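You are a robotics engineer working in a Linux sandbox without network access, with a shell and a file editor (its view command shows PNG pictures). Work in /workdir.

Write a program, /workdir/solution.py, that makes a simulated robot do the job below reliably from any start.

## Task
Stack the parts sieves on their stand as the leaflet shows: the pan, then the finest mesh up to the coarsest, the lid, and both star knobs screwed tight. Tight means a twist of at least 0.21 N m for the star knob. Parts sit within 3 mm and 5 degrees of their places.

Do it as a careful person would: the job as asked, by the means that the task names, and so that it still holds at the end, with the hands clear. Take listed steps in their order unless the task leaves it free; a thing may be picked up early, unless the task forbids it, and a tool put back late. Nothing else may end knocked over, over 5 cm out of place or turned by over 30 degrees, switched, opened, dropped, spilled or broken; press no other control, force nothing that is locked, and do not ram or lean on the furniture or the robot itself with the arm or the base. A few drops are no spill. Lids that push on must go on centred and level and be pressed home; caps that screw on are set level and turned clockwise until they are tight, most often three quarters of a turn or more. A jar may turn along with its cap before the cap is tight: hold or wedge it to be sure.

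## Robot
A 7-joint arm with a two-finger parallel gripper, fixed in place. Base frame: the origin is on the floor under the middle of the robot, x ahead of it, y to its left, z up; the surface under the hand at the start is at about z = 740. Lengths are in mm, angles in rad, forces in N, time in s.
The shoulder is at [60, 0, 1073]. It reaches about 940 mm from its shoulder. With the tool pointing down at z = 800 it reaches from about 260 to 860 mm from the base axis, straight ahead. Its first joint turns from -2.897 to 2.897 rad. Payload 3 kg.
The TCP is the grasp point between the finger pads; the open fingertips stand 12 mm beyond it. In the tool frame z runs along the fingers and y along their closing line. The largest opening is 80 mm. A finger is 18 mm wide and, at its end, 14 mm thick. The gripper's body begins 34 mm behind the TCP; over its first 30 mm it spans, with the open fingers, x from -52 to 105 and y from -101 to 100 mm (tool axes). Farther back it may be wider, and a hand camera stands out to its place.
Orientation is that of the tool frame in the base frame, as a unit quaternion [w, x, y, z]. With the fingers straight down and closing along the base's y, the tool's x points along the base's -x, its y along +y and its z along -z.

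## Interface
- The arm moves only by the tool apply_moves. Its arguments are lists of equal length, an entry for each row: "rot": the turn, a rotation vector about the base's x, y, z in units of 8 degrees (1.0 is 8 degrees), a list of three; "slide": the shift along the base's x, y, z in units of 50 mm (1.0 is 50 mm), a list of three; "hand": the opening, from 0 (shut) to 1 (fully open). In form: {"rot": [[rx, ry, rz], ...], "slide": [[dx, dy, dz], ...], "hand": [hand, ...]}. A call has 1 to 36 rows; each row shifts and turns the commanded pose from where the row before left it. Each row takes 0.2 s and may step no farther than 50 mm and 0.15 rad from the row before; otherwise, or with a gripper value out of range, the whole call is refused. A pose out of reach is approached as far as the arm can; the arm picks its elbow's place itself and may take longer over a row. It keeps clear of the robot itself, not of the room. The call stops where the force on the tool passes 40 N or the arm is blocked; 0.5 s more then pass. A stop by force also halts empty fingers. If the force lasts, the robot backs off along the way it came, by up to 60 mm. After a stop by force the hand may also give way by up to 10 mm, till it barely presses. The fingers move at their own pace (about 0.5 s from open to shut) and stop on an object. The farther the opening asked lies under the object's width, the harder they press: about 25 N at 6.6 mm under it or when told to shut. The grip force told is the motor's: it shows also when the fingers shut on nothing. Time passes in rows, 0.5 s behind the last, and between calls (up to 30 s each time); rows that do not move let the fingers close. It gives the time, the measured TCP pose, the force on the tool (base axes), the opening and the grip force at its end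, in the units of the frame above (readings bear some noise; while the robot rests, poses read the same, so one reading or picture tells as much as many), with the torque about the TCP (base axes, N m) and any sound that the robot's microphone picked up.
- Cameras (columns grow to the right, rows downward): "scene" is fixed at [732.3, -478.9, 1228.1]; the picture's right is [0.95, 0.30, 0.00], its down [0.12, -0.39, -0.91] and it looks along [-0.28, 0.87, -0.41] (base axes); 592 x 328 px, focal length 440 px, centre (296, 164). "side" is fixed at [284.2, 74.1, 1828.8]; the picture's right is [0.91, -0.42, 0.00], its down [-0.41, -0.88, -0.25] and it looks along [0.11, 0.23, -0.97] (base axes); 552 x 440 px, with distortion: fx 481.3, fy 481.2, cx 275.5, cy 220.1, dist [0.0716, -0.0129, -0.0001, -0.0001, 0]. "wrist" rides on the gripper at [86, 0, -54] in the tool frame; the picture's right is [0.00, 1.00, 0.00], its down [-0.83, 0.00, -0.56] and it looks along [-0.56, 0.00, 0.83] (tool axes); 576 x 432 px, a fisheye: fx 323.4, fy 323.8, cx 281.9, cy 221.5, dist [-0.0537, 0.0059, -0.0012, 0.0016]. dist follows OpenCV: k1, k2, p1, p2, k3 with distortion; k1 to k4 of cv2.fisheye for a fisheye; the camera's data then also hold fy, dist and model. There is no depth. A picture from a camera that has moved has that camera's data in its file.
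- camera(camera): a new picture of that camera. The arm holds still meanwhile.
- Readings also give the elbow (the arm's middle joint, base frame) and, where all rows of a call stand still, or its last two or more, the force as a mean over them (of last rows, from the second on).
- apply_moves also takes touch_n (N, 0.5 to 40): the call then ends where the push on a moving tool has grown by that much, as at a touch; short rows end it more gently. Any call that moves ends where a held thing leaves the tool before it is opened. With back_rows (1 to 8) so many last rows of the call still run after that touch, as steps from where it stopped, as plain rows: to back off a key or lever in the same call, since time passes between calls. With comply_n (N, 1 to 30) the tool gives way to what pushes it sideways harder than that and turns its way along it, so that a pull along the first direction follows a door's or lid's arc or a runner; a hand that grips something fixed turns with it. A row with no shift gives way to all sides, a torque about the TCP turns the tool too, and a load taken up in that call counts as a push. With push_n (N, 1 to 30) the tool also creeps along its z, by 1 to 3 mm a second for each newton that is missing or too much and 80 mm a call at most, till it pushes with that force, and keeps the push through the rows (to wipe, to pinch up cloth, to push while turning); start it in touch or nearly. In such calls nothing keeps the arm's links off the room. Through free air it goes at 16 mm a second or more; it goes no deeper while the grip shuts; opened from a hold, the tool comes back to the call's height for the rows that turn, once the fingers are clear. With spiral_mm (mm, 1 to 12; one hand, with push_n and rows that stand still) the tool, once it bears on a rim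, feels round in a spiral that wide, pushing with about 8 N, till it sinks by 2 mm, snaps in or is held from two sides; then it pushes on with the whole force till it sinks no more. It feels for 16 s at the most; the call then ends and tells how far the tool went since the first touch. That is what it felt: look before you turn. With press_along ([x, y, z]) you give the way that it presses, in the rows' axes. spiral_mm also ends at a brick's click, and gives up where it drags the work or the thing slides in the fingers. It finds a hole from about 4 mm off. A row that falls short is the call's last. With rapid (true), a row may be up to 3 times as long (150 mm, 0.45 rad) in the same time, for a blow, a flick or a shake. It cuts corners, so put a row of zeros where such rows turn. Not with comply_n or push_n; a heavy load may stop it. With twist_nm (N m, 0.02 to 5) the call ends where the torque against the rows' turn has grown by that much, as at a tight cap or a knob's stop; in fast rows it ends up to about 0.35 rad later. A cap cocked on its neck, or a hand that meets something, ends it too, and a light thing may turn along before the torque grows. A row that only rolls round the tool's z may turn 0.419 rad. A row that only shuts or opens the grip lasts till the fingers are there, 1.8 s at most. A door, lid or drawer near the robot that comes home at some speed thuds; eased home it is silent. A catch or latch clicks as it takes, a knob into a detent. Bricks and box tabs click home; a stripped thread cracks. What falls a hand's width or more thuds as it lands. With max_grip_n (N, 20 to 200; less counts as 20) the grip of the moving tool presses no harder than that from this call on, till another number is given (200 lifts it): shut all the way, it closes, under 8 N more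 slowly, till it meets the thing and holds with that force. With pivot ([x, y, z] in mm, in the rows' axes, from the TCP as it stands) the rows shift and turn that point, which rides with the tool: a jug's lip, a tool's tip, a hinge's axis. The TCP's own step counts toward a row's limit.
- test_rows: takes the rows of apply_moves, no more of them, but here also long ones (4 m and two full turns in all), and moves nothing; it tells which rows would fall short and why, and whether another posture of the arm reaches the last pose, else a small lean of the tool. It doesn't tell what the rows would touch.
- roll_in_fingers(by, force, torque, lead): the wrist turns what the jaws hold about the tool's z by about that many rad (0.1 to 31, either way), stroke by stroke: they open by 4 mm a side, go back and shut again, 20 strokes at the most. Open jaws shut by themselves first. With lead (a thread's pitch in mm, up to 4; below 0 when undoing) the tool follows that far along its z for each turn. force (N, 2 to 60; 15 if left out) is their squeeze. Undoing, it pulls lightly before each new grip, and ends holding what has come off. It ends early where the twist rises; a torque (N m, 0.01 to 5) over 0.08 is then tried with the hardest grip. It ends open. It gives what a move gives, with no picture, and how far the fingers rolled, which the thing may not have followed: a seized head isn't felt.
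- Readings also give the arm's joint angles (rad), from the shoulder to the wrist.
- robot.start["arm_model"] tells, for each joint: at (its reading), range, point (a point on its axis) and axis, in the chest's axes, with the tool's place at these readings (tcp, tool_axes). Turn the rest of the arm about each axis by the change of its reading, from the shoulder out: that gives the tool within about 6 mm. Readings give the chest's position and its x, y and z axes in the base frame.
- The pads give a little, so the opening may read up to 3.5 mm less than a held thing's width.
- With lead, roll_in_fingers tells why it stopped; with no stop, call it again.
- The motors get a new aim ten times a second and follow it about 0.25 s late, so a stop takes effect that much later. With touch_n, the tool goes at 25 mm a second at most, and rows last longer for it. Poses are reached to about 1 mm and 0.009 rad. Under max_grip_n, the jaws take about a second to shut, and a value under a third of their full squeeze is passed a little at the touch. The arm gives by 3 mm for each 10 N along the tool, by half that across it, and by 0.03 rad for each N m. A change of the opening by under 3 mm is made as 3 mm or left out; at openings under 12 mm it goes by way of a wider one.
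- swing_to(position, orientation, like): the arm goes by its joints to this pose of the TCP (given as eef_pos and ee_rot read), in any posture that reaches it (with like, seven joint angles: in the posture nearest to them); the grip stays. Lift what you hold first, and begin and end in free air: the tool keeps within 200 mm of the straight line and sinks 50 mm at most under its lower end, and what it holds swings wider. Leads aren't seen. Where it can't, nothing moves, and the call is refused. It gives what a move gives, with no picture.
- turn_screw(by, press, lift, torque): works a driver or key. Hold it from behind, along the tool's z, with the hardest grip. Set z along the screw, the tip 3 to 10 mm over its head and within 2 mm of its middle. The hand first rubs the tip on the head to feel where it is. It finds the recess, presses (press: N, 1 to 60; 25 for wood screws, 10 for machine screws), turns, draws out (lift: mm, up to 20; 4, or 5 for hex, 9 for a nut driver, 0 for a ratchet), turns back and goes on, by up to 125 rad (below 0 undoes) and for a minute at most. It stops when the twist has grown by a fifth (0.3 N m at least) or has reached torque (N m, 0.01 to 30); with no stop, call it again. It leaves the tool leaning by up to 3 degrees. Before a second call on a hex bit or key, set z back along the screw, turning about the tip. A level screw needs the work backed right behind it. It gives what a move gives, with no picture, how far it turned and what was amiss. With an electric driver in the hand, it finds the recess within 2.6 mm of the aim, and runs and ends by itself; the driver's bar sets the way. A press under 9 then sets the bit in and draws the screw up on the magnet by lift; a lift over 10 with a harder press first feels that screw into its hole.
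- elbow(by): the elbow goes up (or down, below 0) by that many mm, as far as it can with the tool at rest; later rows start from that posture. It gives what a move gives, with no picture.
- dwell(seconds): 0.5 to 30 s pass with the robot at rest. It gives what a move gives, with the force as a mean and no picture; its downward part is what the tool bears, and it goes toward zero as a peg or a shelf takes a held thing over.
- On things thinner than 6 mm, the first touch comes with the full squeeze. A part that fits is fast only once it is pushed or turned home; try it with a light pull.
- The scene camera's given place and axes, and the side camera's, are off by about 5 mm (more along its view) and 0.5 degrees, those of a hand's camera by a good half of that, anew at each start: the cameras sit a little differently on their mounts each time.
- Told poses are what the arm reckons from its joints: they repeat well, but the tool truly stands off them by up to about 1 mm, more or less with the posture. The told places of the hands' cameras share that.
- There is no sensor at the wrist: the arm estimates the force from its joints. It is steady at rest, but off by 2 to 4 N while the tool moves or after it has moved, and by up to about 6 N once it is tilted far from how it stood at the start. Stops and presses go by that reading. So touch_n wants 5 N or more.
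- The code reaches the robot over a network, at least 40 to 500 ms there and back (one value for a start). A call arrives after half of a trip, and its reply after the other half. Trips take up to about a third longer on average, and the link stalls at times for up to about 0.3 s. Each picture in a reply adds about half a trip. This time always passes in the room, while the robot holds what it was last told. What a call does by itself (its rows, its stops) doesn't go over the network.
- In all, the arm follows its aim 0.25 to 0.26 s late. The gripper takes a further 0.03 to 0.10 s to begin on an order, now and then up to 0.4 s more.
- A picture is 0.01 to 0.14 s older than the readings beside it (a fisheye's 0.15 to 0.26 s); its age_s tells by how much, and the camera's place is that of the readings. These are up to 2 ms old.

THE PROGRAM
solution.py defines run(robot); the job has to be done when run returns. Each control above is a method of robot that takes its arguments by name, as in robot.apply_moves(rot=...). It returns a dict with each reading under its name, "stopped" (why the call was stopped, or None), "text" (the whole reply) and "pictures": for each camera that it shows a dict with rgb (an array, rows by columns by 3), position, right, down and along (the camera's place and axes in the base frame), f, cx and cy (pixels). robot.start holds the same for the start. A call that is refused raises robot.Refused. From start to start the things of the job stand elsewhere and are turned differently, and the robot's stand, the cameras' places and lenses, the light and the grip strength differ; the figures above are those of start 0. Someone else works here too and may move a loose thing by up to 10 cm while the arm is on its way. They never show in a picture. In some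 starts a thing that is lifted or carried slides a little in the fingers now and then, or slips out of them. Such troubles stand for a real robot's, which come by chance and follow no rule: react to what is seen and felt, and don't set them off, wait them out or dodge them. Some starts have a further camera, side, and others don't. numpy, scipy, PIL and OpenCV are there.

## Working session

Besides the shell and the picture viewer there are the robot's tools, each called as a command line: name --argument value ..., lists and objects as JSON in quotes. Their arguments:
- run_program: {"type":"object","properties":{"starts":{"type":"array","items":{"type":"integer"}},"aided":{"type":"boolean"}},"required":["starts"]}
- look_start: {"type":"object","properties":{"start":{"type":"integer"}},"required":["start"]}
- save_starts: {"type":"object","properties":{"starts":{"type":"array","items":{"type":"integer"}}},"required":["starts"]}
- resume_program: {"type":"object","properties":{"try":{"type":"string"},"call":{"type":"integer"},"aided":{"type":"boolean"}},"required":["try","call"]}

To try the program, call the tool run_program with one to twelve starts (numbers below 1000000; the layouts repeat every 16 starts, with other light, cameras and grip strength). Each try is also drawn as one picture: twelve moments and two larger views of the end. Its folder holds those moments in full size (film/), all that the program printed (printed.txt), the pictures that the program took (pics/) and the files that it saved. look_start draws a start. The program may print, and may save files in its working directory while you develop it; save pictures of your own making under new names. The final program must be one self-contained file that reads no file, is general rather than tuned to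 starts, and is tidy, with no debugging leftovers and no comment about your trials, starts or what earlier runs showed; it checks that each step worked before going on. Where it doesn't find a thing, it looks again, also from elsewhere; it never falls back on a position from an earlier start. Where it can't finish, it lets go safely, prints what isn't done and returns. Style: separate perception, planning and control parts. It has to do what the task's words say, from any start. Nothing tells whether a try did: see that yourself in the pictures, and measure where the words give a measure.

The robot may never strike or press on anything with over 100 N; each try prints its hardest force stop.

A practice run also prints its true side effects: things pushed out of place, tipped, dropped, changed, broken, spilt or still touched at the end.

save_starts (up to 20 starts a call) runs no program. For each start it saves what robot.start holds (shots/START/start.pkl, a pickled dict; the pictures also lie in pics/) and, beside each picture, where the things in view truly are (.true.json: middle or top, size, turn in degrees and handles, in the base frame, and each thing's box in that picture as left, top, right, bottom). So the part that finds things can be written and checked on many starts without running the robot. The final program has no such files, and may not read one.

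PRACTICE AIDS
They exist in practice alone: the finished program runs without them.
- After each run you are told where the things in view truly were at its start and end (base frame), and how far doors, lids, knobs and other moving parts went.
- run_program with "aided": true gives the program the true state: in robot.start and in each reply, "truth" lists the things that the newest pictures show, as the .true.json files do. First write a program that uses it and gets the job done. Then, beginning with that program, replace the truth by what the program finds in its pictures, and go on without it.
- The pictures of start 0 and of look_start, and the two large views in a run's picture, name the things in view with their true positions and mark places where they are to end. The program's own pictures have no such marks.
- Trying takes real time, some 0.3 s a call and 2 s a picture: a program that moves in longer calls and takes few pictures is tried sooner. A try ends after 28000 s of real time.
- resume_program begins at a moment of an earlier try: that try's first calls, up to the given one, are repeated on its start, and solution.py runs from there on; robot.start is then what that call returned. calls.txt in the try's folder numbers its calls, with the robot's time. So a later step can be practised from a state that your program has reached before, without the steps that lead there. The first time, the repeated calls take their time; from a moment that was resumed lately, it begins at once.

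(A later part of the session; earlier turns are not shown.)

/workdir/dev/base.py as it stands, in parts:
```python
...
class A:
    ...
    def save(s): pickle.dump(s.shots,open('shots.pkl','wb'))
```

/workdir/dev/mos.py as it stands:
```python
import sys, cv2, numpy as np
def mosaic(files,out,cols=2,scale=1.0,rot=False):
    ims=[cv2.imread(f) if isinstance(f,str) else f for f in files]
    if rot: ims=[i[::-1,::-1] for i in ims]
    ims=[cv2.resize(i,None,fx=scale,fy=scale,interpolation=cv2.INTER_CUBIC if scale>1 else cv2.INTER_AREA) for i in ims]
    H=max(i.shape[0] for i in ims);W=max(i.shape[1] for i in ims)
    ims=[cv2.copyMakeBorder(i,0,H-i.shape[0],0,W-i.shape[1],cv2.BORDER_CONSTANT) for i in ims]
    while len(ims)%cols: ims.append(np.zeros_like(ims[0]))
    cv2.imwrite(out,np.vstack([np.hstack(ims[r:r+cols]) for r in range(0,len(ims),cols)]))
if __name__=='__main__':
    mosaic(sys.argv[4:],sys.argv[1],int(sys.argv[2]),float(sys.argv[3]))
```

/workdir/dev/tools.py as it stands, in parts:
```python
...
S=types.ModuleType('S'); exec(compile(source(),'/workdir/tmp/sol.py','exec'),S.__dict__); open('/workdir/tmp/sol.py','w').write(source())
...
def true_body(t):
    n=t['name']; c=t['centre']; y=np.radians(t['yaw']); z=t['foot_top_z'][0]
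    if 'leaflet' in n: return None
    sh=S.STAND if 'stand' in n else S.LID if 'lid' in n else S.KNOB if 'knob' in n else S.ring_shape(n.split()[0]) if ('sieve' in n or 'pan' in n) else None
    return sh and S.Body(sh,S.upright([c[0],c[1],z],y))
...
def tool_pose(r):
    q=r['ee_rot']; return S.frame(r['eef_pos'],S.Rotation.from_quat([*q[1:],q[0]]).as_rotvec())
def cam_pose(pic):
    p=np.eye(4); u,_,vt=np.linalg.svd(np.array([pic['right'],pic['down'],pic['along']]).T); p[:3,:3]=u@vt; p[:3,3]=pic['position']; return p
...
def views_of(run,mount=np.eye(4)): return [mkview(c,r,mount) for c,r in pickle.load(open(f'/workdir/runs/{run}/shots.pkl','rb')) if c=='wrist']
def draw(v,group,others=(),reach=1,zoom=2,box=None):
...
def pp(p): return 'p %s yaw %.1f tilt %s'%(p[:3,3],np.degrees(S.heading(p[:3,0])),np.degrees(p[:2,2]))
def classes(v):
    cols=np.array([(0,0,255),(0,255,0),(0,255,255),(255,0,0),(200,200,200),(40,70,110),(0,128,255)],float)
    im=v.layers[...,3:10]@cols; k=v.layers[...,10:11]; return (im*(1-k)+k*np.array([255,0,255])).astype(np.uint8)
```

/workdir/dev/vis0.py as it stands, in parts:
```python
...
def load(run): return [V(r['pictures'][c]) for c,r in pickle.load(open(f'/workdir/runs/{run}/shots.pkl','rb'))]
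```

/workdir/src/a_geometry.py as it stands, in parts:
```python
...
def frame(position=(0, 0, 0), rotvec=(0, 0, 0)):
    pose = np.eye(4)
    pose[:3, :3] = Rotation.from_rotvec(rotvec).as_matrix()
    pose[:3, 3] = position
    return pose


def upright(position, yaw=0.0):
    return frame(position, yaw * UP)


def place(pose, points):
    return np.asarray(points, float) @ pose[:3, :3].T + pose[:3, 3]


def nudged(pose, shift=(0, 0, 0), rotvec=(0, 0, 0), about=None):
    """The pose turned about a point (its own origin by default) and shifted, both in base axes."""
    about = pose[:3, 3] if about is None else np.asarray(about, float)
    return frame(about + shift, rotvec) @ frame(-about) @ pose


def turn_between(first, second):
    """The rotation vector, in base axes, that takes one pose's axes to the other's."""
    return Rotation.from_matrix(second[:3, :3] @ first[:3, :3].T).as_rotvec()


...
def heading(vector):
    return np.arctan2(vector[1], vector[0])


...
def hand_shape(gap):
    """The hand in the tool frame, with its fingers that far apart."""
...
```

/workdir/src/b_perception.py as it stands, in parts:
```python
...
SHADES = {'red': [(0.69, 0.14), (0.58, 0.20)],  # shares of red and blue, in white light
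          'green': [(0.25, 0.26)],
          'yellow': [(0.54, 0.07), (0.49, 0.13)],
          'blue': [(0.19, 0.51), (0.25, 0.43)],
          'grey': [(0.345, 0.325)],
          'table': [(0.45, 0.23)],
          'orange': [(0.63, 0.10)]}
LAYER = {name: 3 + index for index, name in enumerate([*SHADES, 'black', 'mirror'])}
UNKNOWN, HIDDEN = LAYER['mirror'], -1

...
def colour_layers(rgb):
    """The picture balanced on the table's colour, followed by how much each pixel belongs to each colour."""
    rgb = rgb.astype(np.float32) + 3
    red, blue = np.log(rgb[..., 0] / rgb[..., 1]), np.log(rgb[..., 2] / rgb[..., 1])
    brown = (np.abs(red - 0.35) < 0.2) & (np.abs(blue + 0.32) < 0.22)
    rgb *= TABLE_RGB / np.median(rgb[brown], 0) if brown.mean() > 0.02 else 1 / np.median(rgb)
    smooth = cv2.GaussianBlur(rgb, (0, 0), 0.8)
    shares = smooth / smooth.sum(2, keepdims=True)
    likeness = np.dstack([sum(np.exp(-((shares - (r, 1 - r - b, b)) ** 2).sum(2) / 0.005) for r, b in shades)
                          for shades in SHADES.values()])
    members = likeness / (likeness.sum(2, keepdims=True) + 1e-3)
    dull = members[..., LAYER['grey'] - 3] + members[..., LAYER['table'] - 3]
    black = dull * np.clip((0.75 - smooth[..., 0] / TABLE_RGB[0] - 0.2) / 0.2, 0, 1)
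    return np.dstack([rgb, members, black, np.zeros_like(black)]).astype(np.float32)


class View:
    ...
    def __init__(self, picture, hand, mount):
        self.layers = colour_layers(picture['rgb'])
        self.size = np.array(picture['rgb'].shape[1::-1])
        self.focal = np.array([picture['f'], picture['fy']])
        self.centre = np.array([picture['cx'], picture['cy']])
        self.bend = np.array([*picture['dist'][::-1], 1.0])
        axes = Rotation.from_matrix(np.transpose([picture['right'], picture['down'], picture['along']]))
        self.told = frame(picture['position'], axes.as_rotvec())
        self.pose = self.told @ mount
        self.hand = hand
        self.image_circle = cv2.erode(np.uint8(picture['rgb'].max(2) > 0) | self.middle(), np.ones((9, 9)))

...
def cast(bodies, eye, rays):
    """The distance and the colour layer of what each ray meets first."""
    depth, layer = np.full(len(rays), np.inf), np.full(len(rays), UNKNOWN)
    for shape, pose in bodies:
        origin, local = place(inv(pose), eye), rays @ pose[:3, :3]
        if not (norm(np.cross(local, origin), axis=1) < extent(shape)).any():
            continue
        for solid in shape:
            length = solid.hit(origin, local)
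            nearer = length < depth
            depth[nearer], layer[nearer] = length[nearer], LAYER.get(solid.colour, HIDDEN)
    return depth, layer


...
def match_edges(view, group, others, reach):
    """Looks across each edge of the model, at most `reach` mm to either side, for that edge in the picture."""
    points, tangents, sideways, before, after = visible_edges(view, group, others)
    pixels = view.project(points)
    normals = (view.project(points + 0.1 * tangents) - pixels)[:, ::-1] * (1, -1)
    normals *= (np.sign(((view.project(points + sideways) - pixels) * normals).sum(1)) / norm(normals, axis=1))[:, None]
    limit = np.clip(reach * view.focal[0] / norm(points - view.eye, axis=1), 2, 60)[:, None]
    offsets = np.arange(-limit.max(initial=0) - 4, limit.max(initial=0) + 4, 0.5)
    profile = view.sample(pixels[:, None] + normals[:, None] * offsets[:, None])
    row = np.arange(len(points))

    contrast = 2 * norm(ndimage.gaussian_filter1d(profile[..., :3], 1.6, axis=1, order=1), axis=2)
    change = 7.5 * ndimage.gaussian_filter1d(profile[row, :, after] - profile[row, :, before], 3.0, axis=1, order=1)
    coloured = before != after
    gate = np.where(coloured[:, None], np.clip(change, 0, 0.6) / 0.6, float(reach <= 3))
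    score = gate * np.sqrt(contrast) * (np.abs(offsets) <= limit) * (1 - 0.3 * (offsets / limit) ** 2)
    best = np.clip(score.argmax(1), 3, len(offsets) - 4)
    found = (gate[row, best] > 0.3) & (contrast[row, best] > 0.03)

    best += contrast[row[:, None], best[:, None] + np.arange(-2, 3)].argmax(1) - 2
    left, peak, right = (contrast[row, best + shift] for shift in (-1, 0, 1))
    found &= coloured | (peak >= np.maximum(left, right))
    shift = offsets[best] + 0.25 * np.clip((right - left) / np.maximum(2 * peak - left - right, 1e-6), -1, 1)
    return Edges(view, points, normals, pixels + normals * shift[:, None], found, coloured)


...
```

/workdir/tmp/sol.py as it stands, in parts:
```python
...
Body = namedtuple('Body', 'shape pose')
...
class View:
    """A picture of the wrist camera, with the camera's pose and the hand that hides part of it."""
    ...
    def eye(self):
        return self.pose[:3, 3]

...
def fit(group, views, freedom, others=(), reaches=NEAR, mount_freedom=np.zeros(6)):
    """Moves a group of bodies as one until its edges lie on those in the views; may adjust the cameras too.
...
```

View /workdir/tmp/a.png

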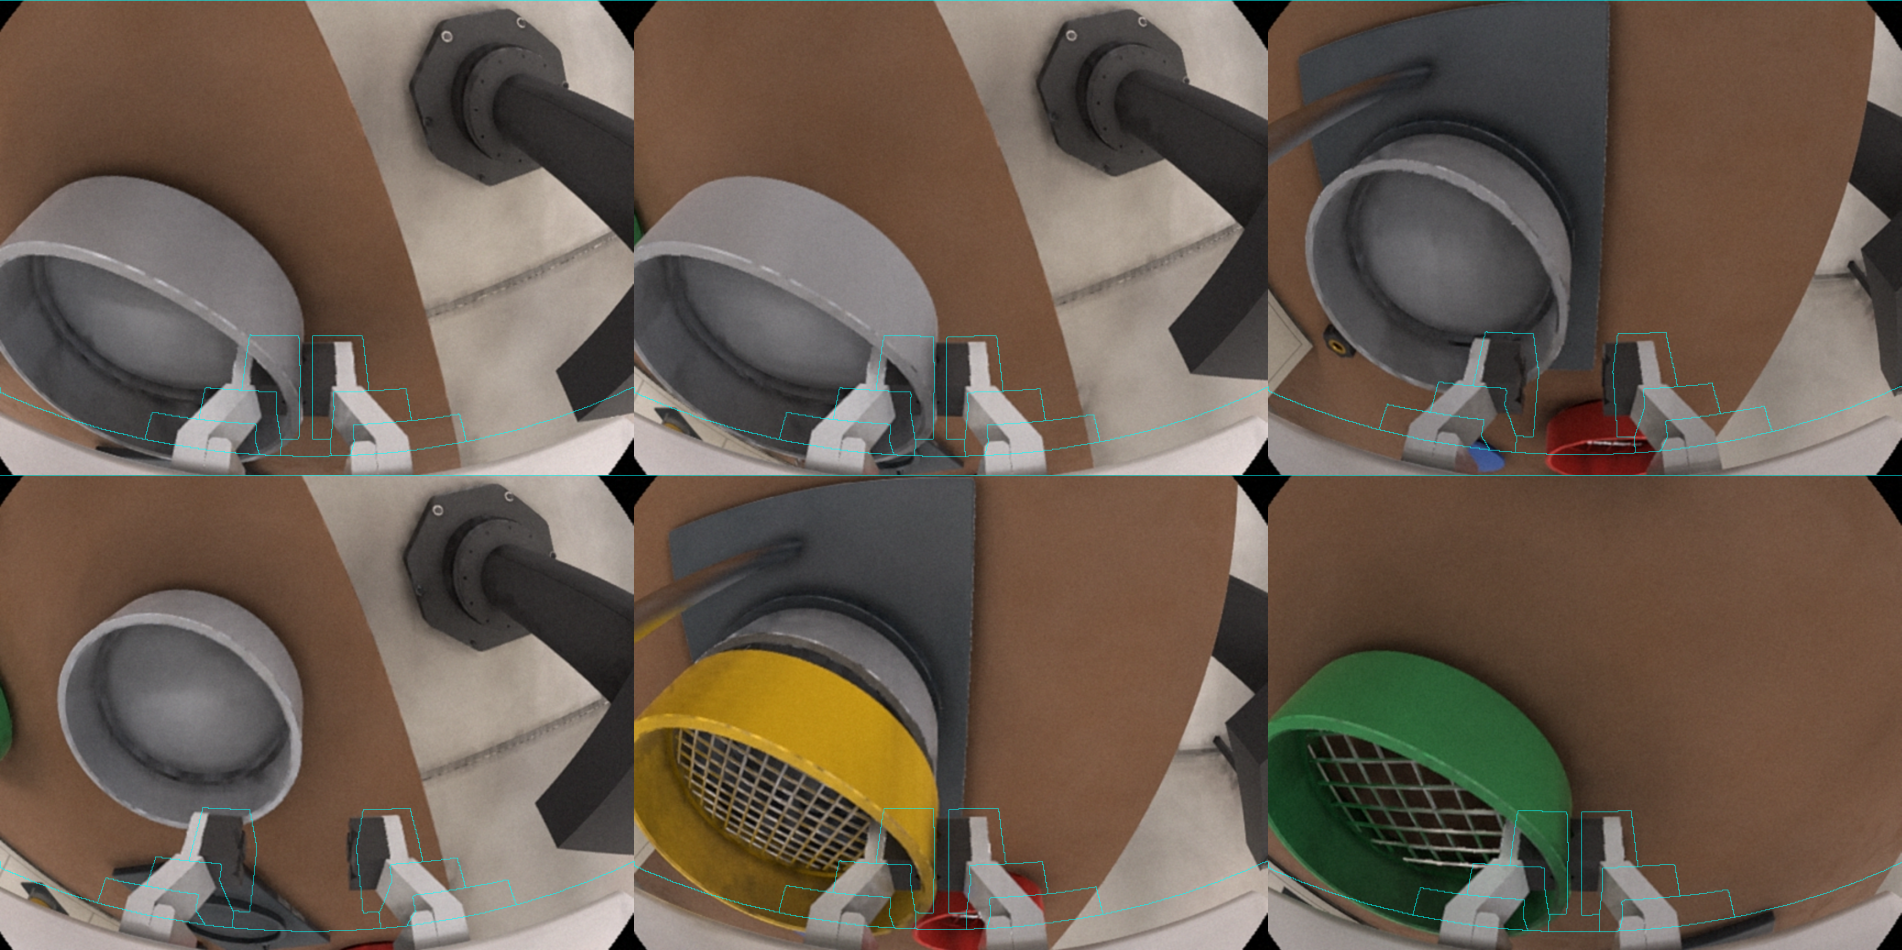

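```bash
cd /workdir; cat >> dev/tools.py <<'E'
_s=pickle.load(open('/workdir/shots/0/start.pkl','rb')); CAM_IN_TOOL=np.linalg.inv(tool_pose(_s))@cam_pose(_s['pictures']['wrist'])
def mkview(c,r,mount=np.eye(4)):
    pic=r['pictures'][c]; a=r.get('arm',r); tool=cam_pose(pic)@np.linalg.inv(CAM_IN_TOOL)
    v=S.View(pic,S.Body(S.hand_shape(a.get('finger_gap',80)),tool),mount); v.pic=pic; v.truth=r.get('truth'); v.arm=a; return v
E
cat > tmp/t1.py <<'E'
import sys,time; sys.path.insert(0,'/workdir/dev')
from tools import *
print(np.round(CAM_IN_TOOL,4).tolist())
vs=views_of('003_start0')
st=S.Body(S.STAND,S.upright([440,400,740],-0.7))
t=time.time(); f=S.fit([st],vs[:11],S.RESTING,reaches=S.WIDE,mount_freedom=S.MOUNT); print(pp(f.pose),f[1:],time.time()-t)
f=S.fit([S.Body(S.STAND,f.pose)],vs[:11],S.RESTING,reaches=S.FINE,mount_freedom=S.MOUNT); print(pp(f.pose),f[1:],time.time()-t)
m=np.linalg.inv(vs[0].told)@vs[0].pose; print(m[:3,3],S.Rotation.from_matrix(m[:3,:3]).as_rotvec()*100,np.load('/workdir/tmp/cal0.npy')); np.save('/workdir/tmp/mount0.npy',m)
mosaic([draw(vs[i],[S.Body(S.STAND,f.pose)]) for i in (0,3,10)]+[cv2.resize(classes(vs[10]),None,fx=2,fy=2)],'/workdir/tmp/a.png',2,0.8)
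E
python tmp/t1.py
```

```text
[[0.0002, -0.8268, -0.5625, 87.7], [1.0, 0.0003, -0.0002, 0.4], [0.0003, -0.5625, 0.8268, -54.2], [0.0, 0.0, 0.0, 1.0]]
p [433.43 406.45 740.  ] yaw -45.1 tilt [0. 0.] (np.float64(0.6366877971473851), 2519) 0.8080897331237793
p [433.44 406.44 740.  ] yaw -45.1 tilt [0. 0.] (np.float64(0.6375838926174496), 2528) 1.070526361465454
[ 4.48 -0.29 -4.1 ] [-0.57  0.14 -0.35] [ 4.38 -0.99 -3.17 -0.74  0.16 -0.33]
```

View /workdir/tmp/a.png

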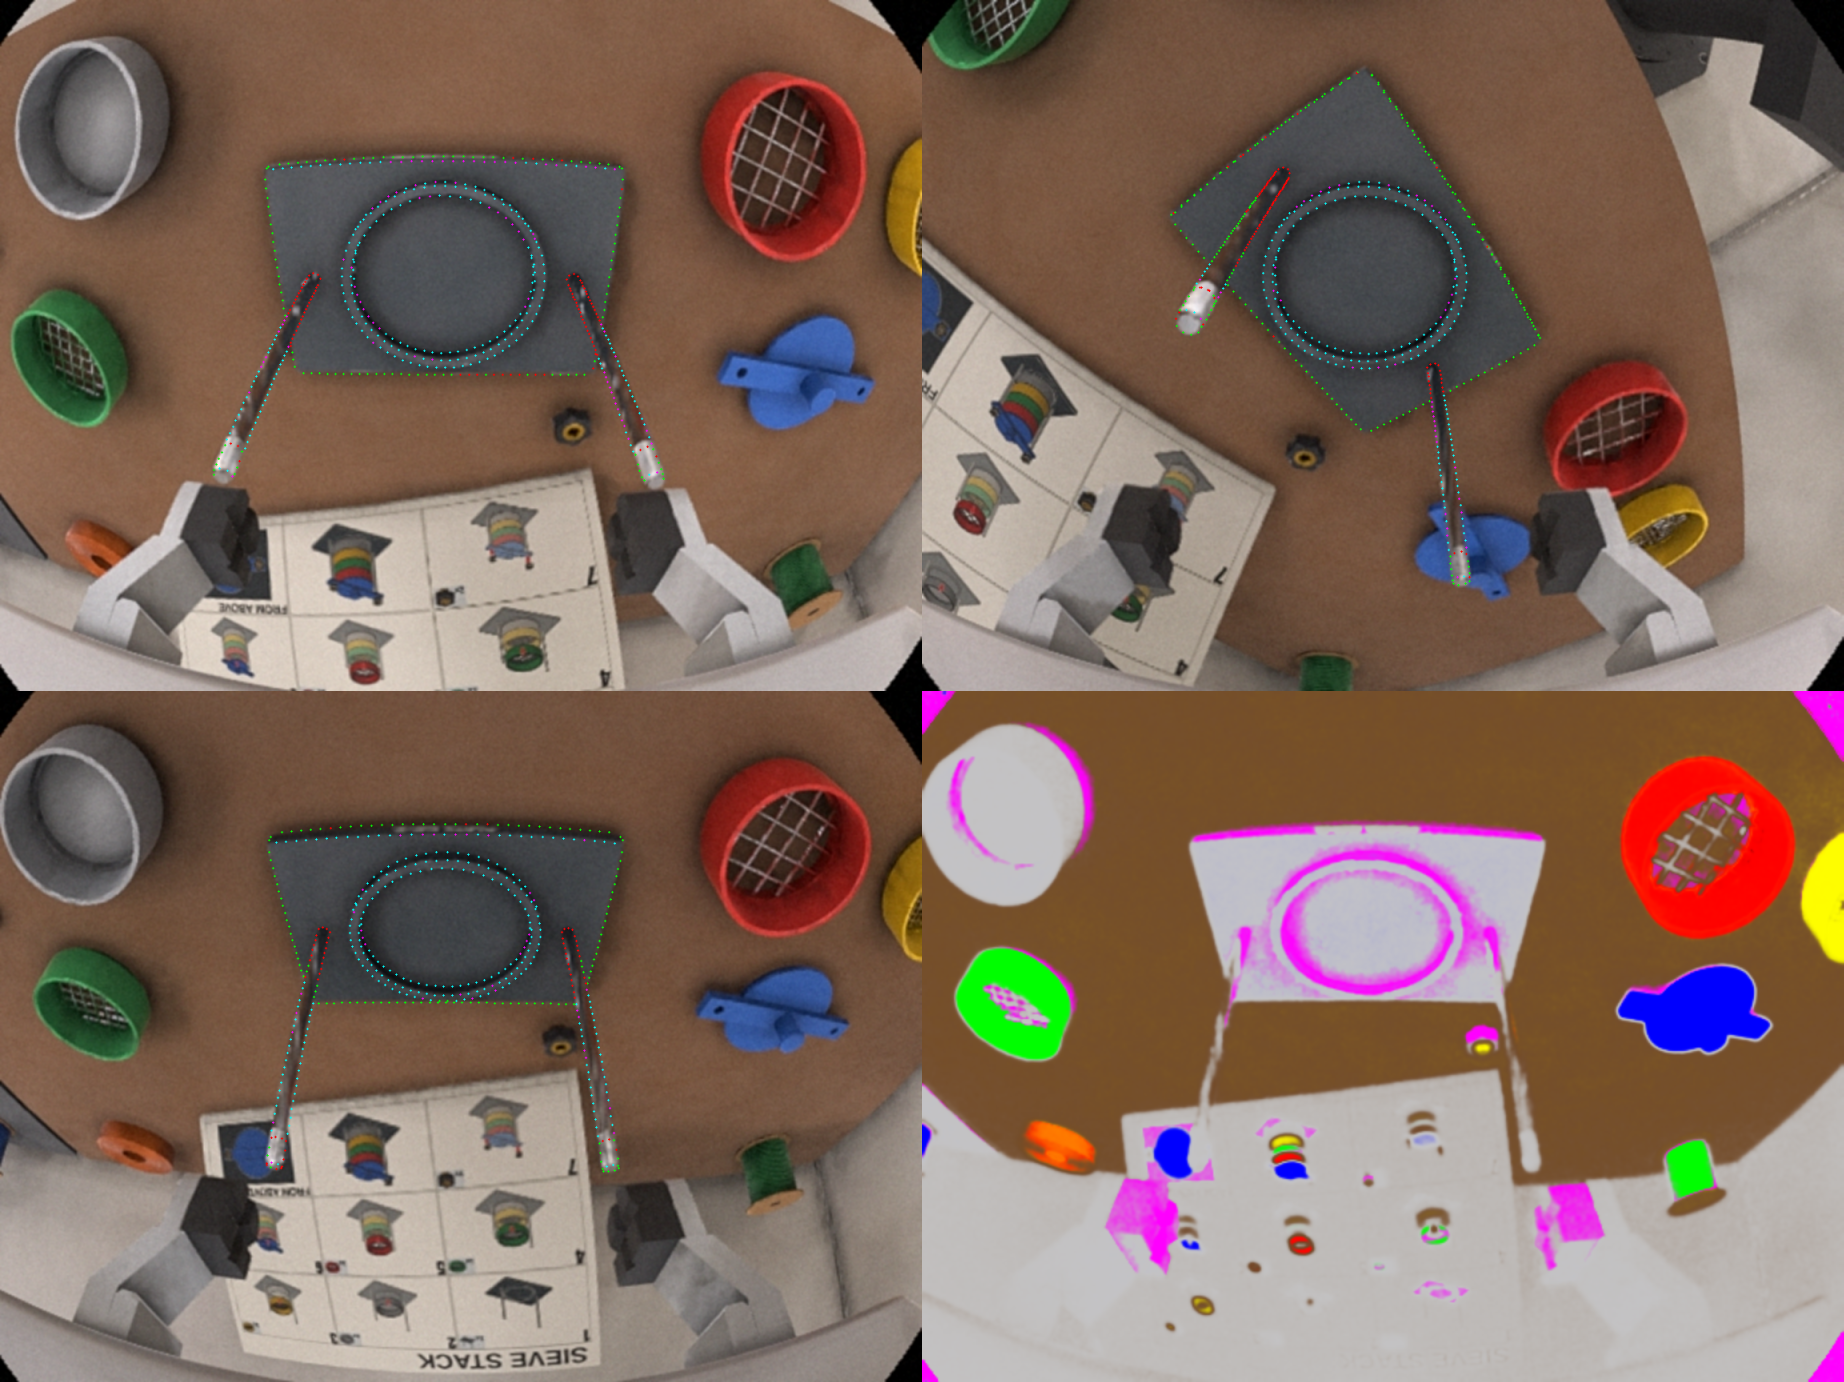

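```bash
cd /workdir; python - <<'E'
import sys,time; sys.path.insert(0,'/workdir/dev')
from tools import *
for run in ['004_start0','005_start0','008_start0']:
  for c,r in pickle.load(open(f'runs/{run}/shots.pkl','rb'))[::2]:
    if c!='wrist': continue
    T=tool_pose(r['arm']); C=cam_pose(r['pictures'][c]); X=np.linalg.inv(T)@C
    print(run,T[:3,3],'yaw %.0f'%np.degrees(S.heading(-T[:3,0])),X[:3,3],S.turn_between(CAM_IN_TOOL,X)*100,'world diff',C[:3,3]-S.place(T,[86,0,-54]))
for n in range(16):
    s=pickle.load(open(f'shots/{n}/start.pkl','rb')); T=tool_pose(s); C=cam_pose(s['pictures']['wrist']); X=np.linalg.inv(T)@C; print(n,X[:3,3],S.turn_between(CAM_IN_TOOL,X)*100,s['pictures']['wrist']['f'],s['pictures']['wrist']['rgb'].shape)
E
```

```text
004_start0 [452.2 152.  829.3] yaw 111 [ 85.58   1.29 -54.24] [-0.07  0.07  0.  ] world diff [-1.35 -0.07  0.24]
004_start0 [451.6 151.6 829.2] yaw 111 [ 85.9    1.36 -54.38] [ 0.06  0.13 -0.05] world diff [-1.3  -0.4   0.39]
004_start0 [395.1 369.3 799.4] yaw 135 [ 85.29   1.22 -54.47] [-0.02  0.17 -0.06] world diff [-1.36 -0.36  0.47]
004_start0 [395.4 368.1 794.8] yaw 135 [ 85.45   1.14 -54.49] [ 0.03  0.02 -0.03] world diff [-1.2  -0.42  0.49]
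004_start0 [395.  368.1 826.3] yaw 135 [ 85.07   1.02 -54.3 ] [ 0.1  -0.01 -0.01] world diff [-1.38 -0.06  0.3 ]
004_start0 [ 97.9 556.4 829.7] yaw 176 [ 84.42   0.28 -54.28] [-0.01  0.07 -0.05] world diff [-1.59 -0.17  0.28]
004_start0 [ 97.6 556.1 830.2] yaw 176 [ 84.99  -0.26 -54.28] [-0.14  0.03  0.01] world diff [-0.99  0.33  0.28]
004_start0 [395.5 368.3 829.3] yaw 135 [ 85.17   1.02 -54.32] [ 0.04 -0.11 -0.07] world diff [-1.31 -0.13  0.32]
004_start0 [396.1 368.7 816.1] yaw 135 [ 85.27   0.94 -54.33] [ 0.04  0.07 -0.1 ] world diff [-1.19 -0.15  0.33]
004_start0 [636.1 212.1 769.8] yaw 110 [ 85.88   1.35 -54.26] [0.05 0.11 0.  ] world diff [-1.31 -0.35  0.26]
004_start0 [394.5 367.6 887.9] yaw 135 [ 85.13   0.65 -54.39] [-0.03  0.11 -0.16] world diff [-1.08  0.16  0.38]
004_start0 [209.8 434.2 829.3] yaw 161 [ 84.52   0.46 -54.53] [0.01 0.19 0.08] world diff [-1.55  0.04  0.53]
004_start0 [209.4 434.3 829.7] yaw 161 [ 84.61   0.77 -54.43] [-0.03 -0.05  0.06] world diff [-1.56 -0.28  0.43]
004_start0 [395.6 368.  893.9] yaw 135 [ 85.18   0.92 -54.23] [-0.06  0.2  -0.05] world diff [-1.23 -0.07  0.23]
004_start0 [395.7 368.4 879.4] yaw 135 [ 85.36   1.13 -54.05] [-0.07 -0.07 -0.09] world diff [-1.25 -0.35  0.05]
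005_start0 [283.4 664.7 829.8] yaw 36 [ 87.34   0.73 -54.61] [ 0.06  0.06 -0.13] world diff [-1.51 -0.21  0.61]
005_start0 [434.6 407.1 959.9] yaw 45 [ 87.62   1.09 -54.53] [-0.    0.02  0.04] world diff [-1.92 -0.38  0.52]
005_start0 [434.6 407.  935.9] yaw 45 [ 87.27   1.02 -54.22] [0.03 0.04 0.06] world diff [-1.62 -0.18  0.22]
005_start0 [434.  406.2 935.7] yaw 45 [ 87.5    1.27 -54.36] [0.09 0.07 0.08] world diff [-1.96 -0.16  0.37]
005_start0 [434.8 402.2 959. ] yaw 48 [ 87.31   0.98 -54.45] [-0.   -0.02  0.07] world diff [-1.6  -0.31  0.48]
005_start0 [669.5  91.7 796.1] yaw 31 [ 87.34   0.78 -54.4 ] [ 0.14 -0.03  0.07] world diff [-1.55 -0.    0.42]
005_start0 [489.1 347.5 941.2] yaw 46 [ 87.16   1.15 -54.41] [ 0.09  0.06 -0.04] world diff [-1.63 -0.03  0.43]
008_start0 [671.   96.9 800.1] yaw 30 [ 87.49   0.54 -54.56] [-0.   -0.08 -0.04] world diff [-1.56 -0.28  0.57]
008_start0 [750.4  59.8 801.7] yaw 30 [ 87.21   0.59 -54.17] [-0.11  0.01  0.  ] world diff [-1.35 -0.09  0.17]
008_start0 [751.2  60.1 804.6] yaw 30 [ 87.46   0.57 -54.32] [-0.01 -0.09  0.04] world diff [-1.55 -0.23  0.32]
008_start0 [751.   59.9 807.9] yaw 30 [ 87.52   0.91 -54.4 ] [0.07 0.   0.01] world diff [-1.77  0.04  0.4 ]
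008_start0 [750.3  59.6 810.9] yaw 30 [ 87.37   0.87 -54.56] [ 0.01 -0.05 -0.  ] world diff [-1.62  0.07  0.56]
008_start0 [751.   59.9 814.7] yaw 30 [ 87.24   0.61 -54.61] [-0.05  0.12 -0.02] world diff [-1.38 -0.09  0.61]
008_start0 [650.4  79.9 850. ] yaw 12 [ 87.8    0.55 -54.15] [ 0.04 -0.06 -0.03] world diff [-1.87  0.17  0.14]
008_start0 [750.2  59.6 801.3] yaw 82 [ 86.34   1.56 -54.22] [-0.08 -0.11  0.01] world diff [-1.59 -0.11  0.23]
008_start0 [750.2  59.6 804.6] yaw 82 [ 85.99   1.53 -54.4 ] [ 0.11  0.09 -0.07] world diff [-1.51  0.22  0.4 ]
008_start0 [750.   59.2 808. ] yaw 82 [ 86.34   1.41 -54.35] [ 0.15  0.   -0.11] world diff [-1.44 -0.14  0.35]
008_start0 [750.5  59.4 811. ] yaw 82 [ 86.35   1.77 -54.  ] [0.03 0.07 0.05] world diff [-1.8  -0.09 -0.  ]
008_start0 [650.2  80.4 850.4] yaw 13 [ 87.71   0.3  -54.31] [ 0.12 -0.02 -0.06] world diff [-1.74 -0.08  0.3 ]
008_start0 [750.5  60.  802. ] yaw 86 [ 86.27   1.73 -54.29] [ 0.07  0.05 -0.08] world diff [-1.75 -0.14  0.29]
008_start0 [750.3  59.7 805.2] yaw 86 [ 86.02   1.39 -53.89] [-0.04 -0.    0.07] world diff [-1.39  0.08 -0.11]
008_start0 [649.5  79.8 849.9] yaw 16 [ 87.73   0.49 -54.47] [-0.05  0.06 -0.04] world diff [-1.8  -0.    0.46]
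0 [ 87.7   0.4 -54.2] [0. 0. 0.] 323.4 (432, 576, 3)
1 [ 86.6   1.1 -54.1] [0.07 0.07 0.1 ] 323.4 (432, 576, 3)
2 [ 87.8  -0.9 -54.2] [-0.12 -0.05  0.08] 323.4 (432, 576, 3)
3 [ 87.2   -1.37 -54.5 ] [ 0.23 -0.04  0.18] 323.4 (432, 576, 3)
4 [ 87.21   1.71 -54.52] [-0.01  0.03  0.01] 323.4 (432, 576, 3)
5 [ 86.42  -1.1  -54.25] [0.   0.06 0.06] 323.4 (432, 576, 3)
6 [ 85.31  -1.1  -54.13] [-0.07  0.08  0.1 ] 323.4 (432, 576, 3)
7 [ 87.1   -0.78 -54.  ] [-0.16 -0.06  0.04] 323.4 (432, 576, 3)
8 [ 87.4  -1.  -54.3] [-0.07  0.01 -0.03] 323.4 (432, 576, 3)
9 [ 84.9  -0.4 -54.2] [-0.09  0.07  0.02] 323.4 (432, 576, 3)
10 [ 86.5   -0.84 -54.4 ] [-0.09  0.06 -0.11] 323.4 (432, 576, 3)
11 [ 86.    -1.57 -54.4 ] [-0.12 -0.17 -0.07] 323.4 (432, 576, 3)
12 [ 87.3   -0.69 -54.4 ] [ 0.09 -0.04 -0.09] 323.4 (432, 576, 3)
13 [ 86.8   1.4 -54.6] [-0.12 -0.01  0.03] 323.4 (432, 576, 3)
14 [ 86.    1.7 -54.3] [ 0.01 -0.09  0.05] 323.4 (432, 576, 3)
15 [ 85.7  -1.4 -54.1] [ 0.02 -0.01  0.07] 323.4 (432, 576, 3)
```

```bash
cd /workdir; python - <<'E'
s=open('src/b_perception.py').read()
s=s.replace('''        axes = Rotation.from_matrix(np.transpose([picture['right'], picture['down'], picture['along']]))
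        self.told = frame(picture['position'], axes.as_rotvec())
        self.pose = self.told @ mount
''','''        self.pose = hand.pose @ mount
''')
s=s.replace('''LAYER = {name: 3 + index for index, name in enumerate([*SHADES, 'black', 'mirror'])}
UNKNOWN, HIDDEN = LAYER['mirror'], -1''','''LAYER = {name: 3 + index for index, name in enumerate([*SHADES, 'black', 'mirror', 'background'])}
HIDDEN = -1''')
s=s.replace("np.full(len(rays), UNKNOWN)","np.full(len(rays), LAYER['background'])")
s=s.replace("np.dstack([rgb, members, black, np.zeros_like(black)])","np.dstack([rgb, members, black, 0 * black, 0 * black])")
s=s.replace("    coloured = before != after\n","    coloured = (before != after) & (before != LAYER['mirror']) & (after != LAYER['mirror'])\n")
open('src/b_perception.py','w').write(s)
E
cat >> dev/tools.py <<'E'
NOMINAL=CAM_IN_TOOL.copy(); NOMINAL[:3,3]=(86,0,-54)
def mkview(c,r,mount=None):
    pic=r['pictures'][c]; a=r.get('arm',r)
    tool=tool_pose(a) if 'ee_rot' in a else S.frame([1.5,.15,-.35])@cam_pose(pic)@np.linalg.inv(NOMINAL)
    v=S.View(pic,S.Body(S.hand_shape(a.get('finger_gap',80)),tool),NOMINAL if mount is None else mount); v.pic=pic; v.truth=r.get('truth'); v.arm=a; return v
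def views_of(run,mount=None): return [mkview(c,r,mount) for c,r in pickle.load(open(f'/workdir/runs/{run}/shots.pkl','rb')) if c=='wrist']
def mount_of(v): return np.linalg.inv(v.hand.pose)@v.pose
def pm(m): d=np.linalg.inv(NOMINAL)@m; return '%s %s'%(d[:3,3],S.Rotation.from_matrix(d[:3,:3]).as_rotvec()*100)
E
cat > tmp/t1.py <<'E'
import sys,time; sys.path.insert(0,'/workdir/dev')
from tools import *
vs=views_of('003_start0')
st=S.Body(S.STAND,S.upright([440,400,740],-0.7))
t=time.time(); f=S.fit([st],vs[:11],S.RESTING,reaches=S.WIDE,mount_freedom=S.MOUNT); print(pp(f.pose),f[1:],time.time()-t)
f=S.fit([S.Body(S.STAND,f.pose)],vs[:11],S.RESTING,reaches=S.FINE,mount_freedom=S.MOUNT); print(pp(f.pose),f[1:],time.time()-t)
m=mount_of(vs[0]); print(pm(m)); np.save('/workdir/tmp/mount0.npy',m)
for v in vs[:11]:
    g=S.fit([S.Body(S.STAND,f.pose)],[v],S.RESTING); print('  ',pp(g.pose),g[1:])
ims=[]
vs=views_of('004_start0',m)+views_of('005_start0',m)
for i,v in enumerate(vs):
    B=[(t,true_body(t)) for t in v.truth]; B=[(t,b) for t,b in B if b]
    t,b=min([x for x in B if 'stand' not in x[0]['name']],key=lambda x:np.linalg.norm(x[1].pose[:3,3]+[0,0,30]-v.hand.pose[:3,3]))
    oth=[x for _,x in B if x is not b]
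    g=S.fit([S.Body(b.shape,S.nudged(b.pose,[2,-2,1]))],[v],S.FREE,oth)
    print(i,t['name'][:10],t['centre'],t['foot_top_z'],t['yaw'],t['tilt'],pp(g.pose),'%.2f %d'%g[1:])
    ims.append(draw(v,[S.Body(b.shape,g.pose)],oth))
mosaic([ims[i] for i in (1,6,14,22,34,35)],'/workdir/tmp/a.png',3,0.58)
mosaic(ims[-6:],'/workdir/tmp/b.png',3,0.58)
E
python tmp/t1.py
```

```text
p [434.95 406.61 740.  ] yaw -45.1 tilt [0. 0.] (np.float64(0.8945409429280397), 1607) 0.7785482406616211
p [434.96 406.61 740.  ] yaw -45.1 tilt [0. 0.] (np.float64(0.8945409429280397), 1607) 1.0248377323150635
[ 4.53 -0.17 -4.24] [-0.58  0.12 -0.31]
   p [433.88 406.2  740.  ] yaw -45.3 tilt [0. 0.] (np.float64(0.823943661971831), 137)
   p [435.11 406.78 740.  ] yaw -45.0 tilt [0. 0.] (np.float64(0.9079754601226994), 158)
   p [435.47 406.16 740.  ] yaw -45.0 tilt [0. 0.] (np.float64(0.9343065693430657), 132)
   p [435.03 406.42 740.  ] yaw -45.3 tilt [0. 0.] (np.float64(0.9366515837104072), 216)
   p [435.36 406.88 740.  ] yaw -45.4 tilt [0. 0.] (np.float64(0.927536231884058), 133)
   p [434.42 407.22 740.  ] yaw -45.4 tilt [0. 0.] (np.float64(0.91005291005291), 184)
   p [435.1  406.19 740.  ] yaw -45.4 tilt [0. 0.] (np.float64(0.7638888888888888), 139)
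   p [434.54 406.4  740.  ] yaw -45.0 tilt [0. 0.] (np.float64(0.9453125), 123)
   p [435.3  406.84 740.  ] yaw -44.8 tilt [0. 0.] (np.float64(0.9300699300699301), 138)
   p [434.48 405.82 740.  ] yaw -45.0 tilt [0. 0.] (np.float64(0.9504132231404959), 116)
   p [434.62 405.82 740.  ] yaw -45.1 tilt [0. 0.] (np.float64(0.7412587412587412), 138)
0 grey catch [504.0, 171.0, 759.0] [740.0, 779.0] -83.0 0 p [505.31 173.2  738.91] yaw -76.9 tilt [0.48 0.98] 0.30 139
1 grey catch [502.0, 171.0, 760.0] [740.0, 779.0] -82.0 0 p [502.3  171.24 740.77] yaw -79.7 tilt [ 0.47 -0.11] 0.06 84
2 grey catch [502.0, 171.0, 819.0] [799.0, 839.0] -82.0 0 p [500.09 163.61 805.1 ] yaw -67.0 tilt [2.35 1.24] 0.74 82
3 grey catch [433.0, 407.0, 789.0] [769.0, 809.0] -58.0 0 p [433.29 406.69 771.05] yaw -52.0 tilt [0.67 0.15] 0.59 24
4 grey catch [433.0, 406.0, 786.0] [760.0, 812.0] -57.0 6 p [431.82 410.46 766.1 ] yaw -57.9 tilt [ 2.02 -2.2 ] 0.12 28
5 grey catch [433.0, 407.0, 778.0] [753.0, 802.0] -57.0 4 p [432.89 410.31 758.79] yaw -43.5 tilt [ 1.61 -3.02] 0.00 20
6 grey catch [433.0, 408.0, 777.0] [753.0, 802.0] -57.0 4 p [432.36 411.4  756.4 ] yaw -50.9 tilt [ 2.3 -1.9] 0.38 53
7 yellow fin [103.0, 611.0, 759.0] [740.0, 779.0] -41.0 0 p [102.16 612.41 740.19] yaw -34.1 tilt [-1.96  1.38] 0.23 140
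8 yellow fin [102.0, 610.0, 760.0] [740.0, 779.0] -40.0 0 p [103.68 597.83 754.99] yaw -48.0 tilt [-5.84  8.98] 0.20 75
9 yellow fin [101.0, 610.0, 819.0] [799.0, 839.0] -40.0 0 p [102.75 608.86 801.43] yaw -50.9 tilt [-0.11  0.65] 0.84 90
10 yellow fin [433.0, 406.0, 818.0] [798.0, 838.0] -81.0 1 p [434.32 414.26 795.92] yaw -77.9 tilt [0.84 1.77] 0.00 75
11 yellow fin [434.0, 407.0, 806.0] [786.0, 825.0] -81.0 0 p [433.62 408.02 786.35] yaw -78.4 tilt [1.29 0.26] 0.05 83
12 yellow fin [434.0, 407.0, 805.0] [786.0, 825.0] -81.0 0 p [433.82 408.32 785.76] yaw -72.4 tilt [0.76 0.82] 0.12 96
13 green medi [688.0, 231.0, 759.0] [740.0, 779.0] 24.0 0 p [688.64 232.44 738.55] yaw 24.2 tilt [0.32 0.45] 0.01 142
14 green medi [686.0, 231.0, 760.0] [740.0, 779.0] 24.0 0 p [681.44 210.79 752.95] yaw 14.3 tilt [ 2.57 -1.17] 0.00 76
15 green medi [686.0, 230.0, 819.0] [800.0, 839.0] 24.0 0 p [687.41 235.46 796.42] yaw 27.6 tilt [-3.05 -0.71] 0.00 90
16 green medi [433.0, 406.0, 851.0] [831.0, 871.0] 49.0 0 p [433.12 405.52 832.28] yaw 42.5 tilt [0.39 0.31] 0.64 61
17 green medi [433.0, 406.0, 838.0] [818.0, 857.0] 49.0 0 p [434.47 399.09 823.09] yaw 38.2 tilt [-0.59  0.61] 0.09 83
18 green medi [433.0, 406.0, 837.0] [818.0, 857.0] 49.0 0 p [433.54 405.6  818.88] yaw 44.3 tilt [ 0.52 -0.11] 0.95 147
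19 red coarse [228.0, 487.0, 759.0] [740.0, 779.0] 122.0 0 p [228.4  487.29 740.33] yaw 120.7 tilt [-0.09  0.37] 0.77 141
20 red coarse [227.0, 485.0, 760.0] [740.0, 779.0] 122.0 0 p [226.31 486.82 739.01] yaw 116.1 tilt [ 0.67 -0.32] 0.37 109
21 red coarse [227.0, 485.0, 820.0] [800.0, 840.0] 122.0 0 p [227.03 485.2  801.1 ] yaw 129.2 tilt [0.4  0.26] 0.80 85
22 red coarse [433.0, 406.0, 883.0] [863.0, 904.0] 96.0 1 p [431.2  411.89 860.86] yaw 96.3 tilt [-2.53  2.51] 0.02 54
23 red coarse [434.0, 406.0, 869.0] [850.0, 889.0] 96.0 0 p [433.99 406.11 851.48] yaw 91.2 tilt [ 0.45 -0.17] 0.94 84
24 red coarse [434.0, 406.0, 869.0] [850.0, 889.0] 96.0 0 p [433.55 410.05 849.43] yaw 96.1 tilt [-0.99  2.33] 0.13 141
25 blue sieve [284.0, 665.0, 761.0] [740.0, 783.0] -53.0 0 p [283.23 664.66 739.86] yaw -53.5 tilt [-0.15 -0.25] 0.95 193
26 blue sieve [284.0, 665.0, 764.0] [742.0, 786.0] -53.0 0 p [282.77 664.4  742.94] yaw -53.6 tilt [ 0.52 -0.05] 0.97 214
27 blue sieve [434.0, 407.0, 950.0] [928.0, 972.0] -44.0 0 p [433.86 406.5  929.41] yaw -44.3 tilt [0.13 0.09] 0.92 175
28 blue sieve [434.0, 407.0, 935.0] [913.0, 957.0] -44.0 0 p [433.74 406.11 913.99] yaw -44.3 tilt [0.08 0.09] 0.94 170
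29 blue sieve [434.0, 407.0, 926.0] [904.0, 948.0] -44.0 0 p [433.83 406.39 905.39] yaw -44.3 tilt [0.08 0.12] 0.94 170
30 blue sieve [434.0, 406.0, 926.0] [904.0, 948.0] -44.0 0 p [433.07 405.63 905.21] yaw -44.4 tilt [0.34 0.12] 0.95 162
31 blue sieve [435.0, 406.0, 903.0] [882.0, 925.0] -44.0 0 p [434.37 405.   882.63] yaw -44.2 tilt [0.28 0.16] 0.94 187
32 blue sieve [435.0, 406.0, 903.0] [882.0, 925.0] -44.0 0 p [434.56 405.18 882.59] yaw -44.5 tilt [0.15 0.05] 0.93 189
33 star knob [671.0, 96.0, 749.0] [740.0, 758.0] 30.0 0 p [668.96  95.78 742.84] yaw 29.5 tilt [ 0.76 -0.92] 0.78 95
34 star knob [673.0, 94.0, 749.0] [740.0, 758.0] 30.0 0 p [666.39  89.99 745.05] yaw 25.7 tilt [0.53 1.13] 0.60 90
35 star knob [491.0, 350.0, 937.0] [928.0, 946.0] 45.0 0 p [496.81 355.49 925.52] yaw 42.7 tilt [-2.61 -1.58] 0.64 91
36 star knob [491.0, 350.0, 924.0] [915.0, 933.0] 45.0 0 p [493.87 352.78 914.28] yaw 42.0 tilt [-1.58 -1.29] 0.61 88
```

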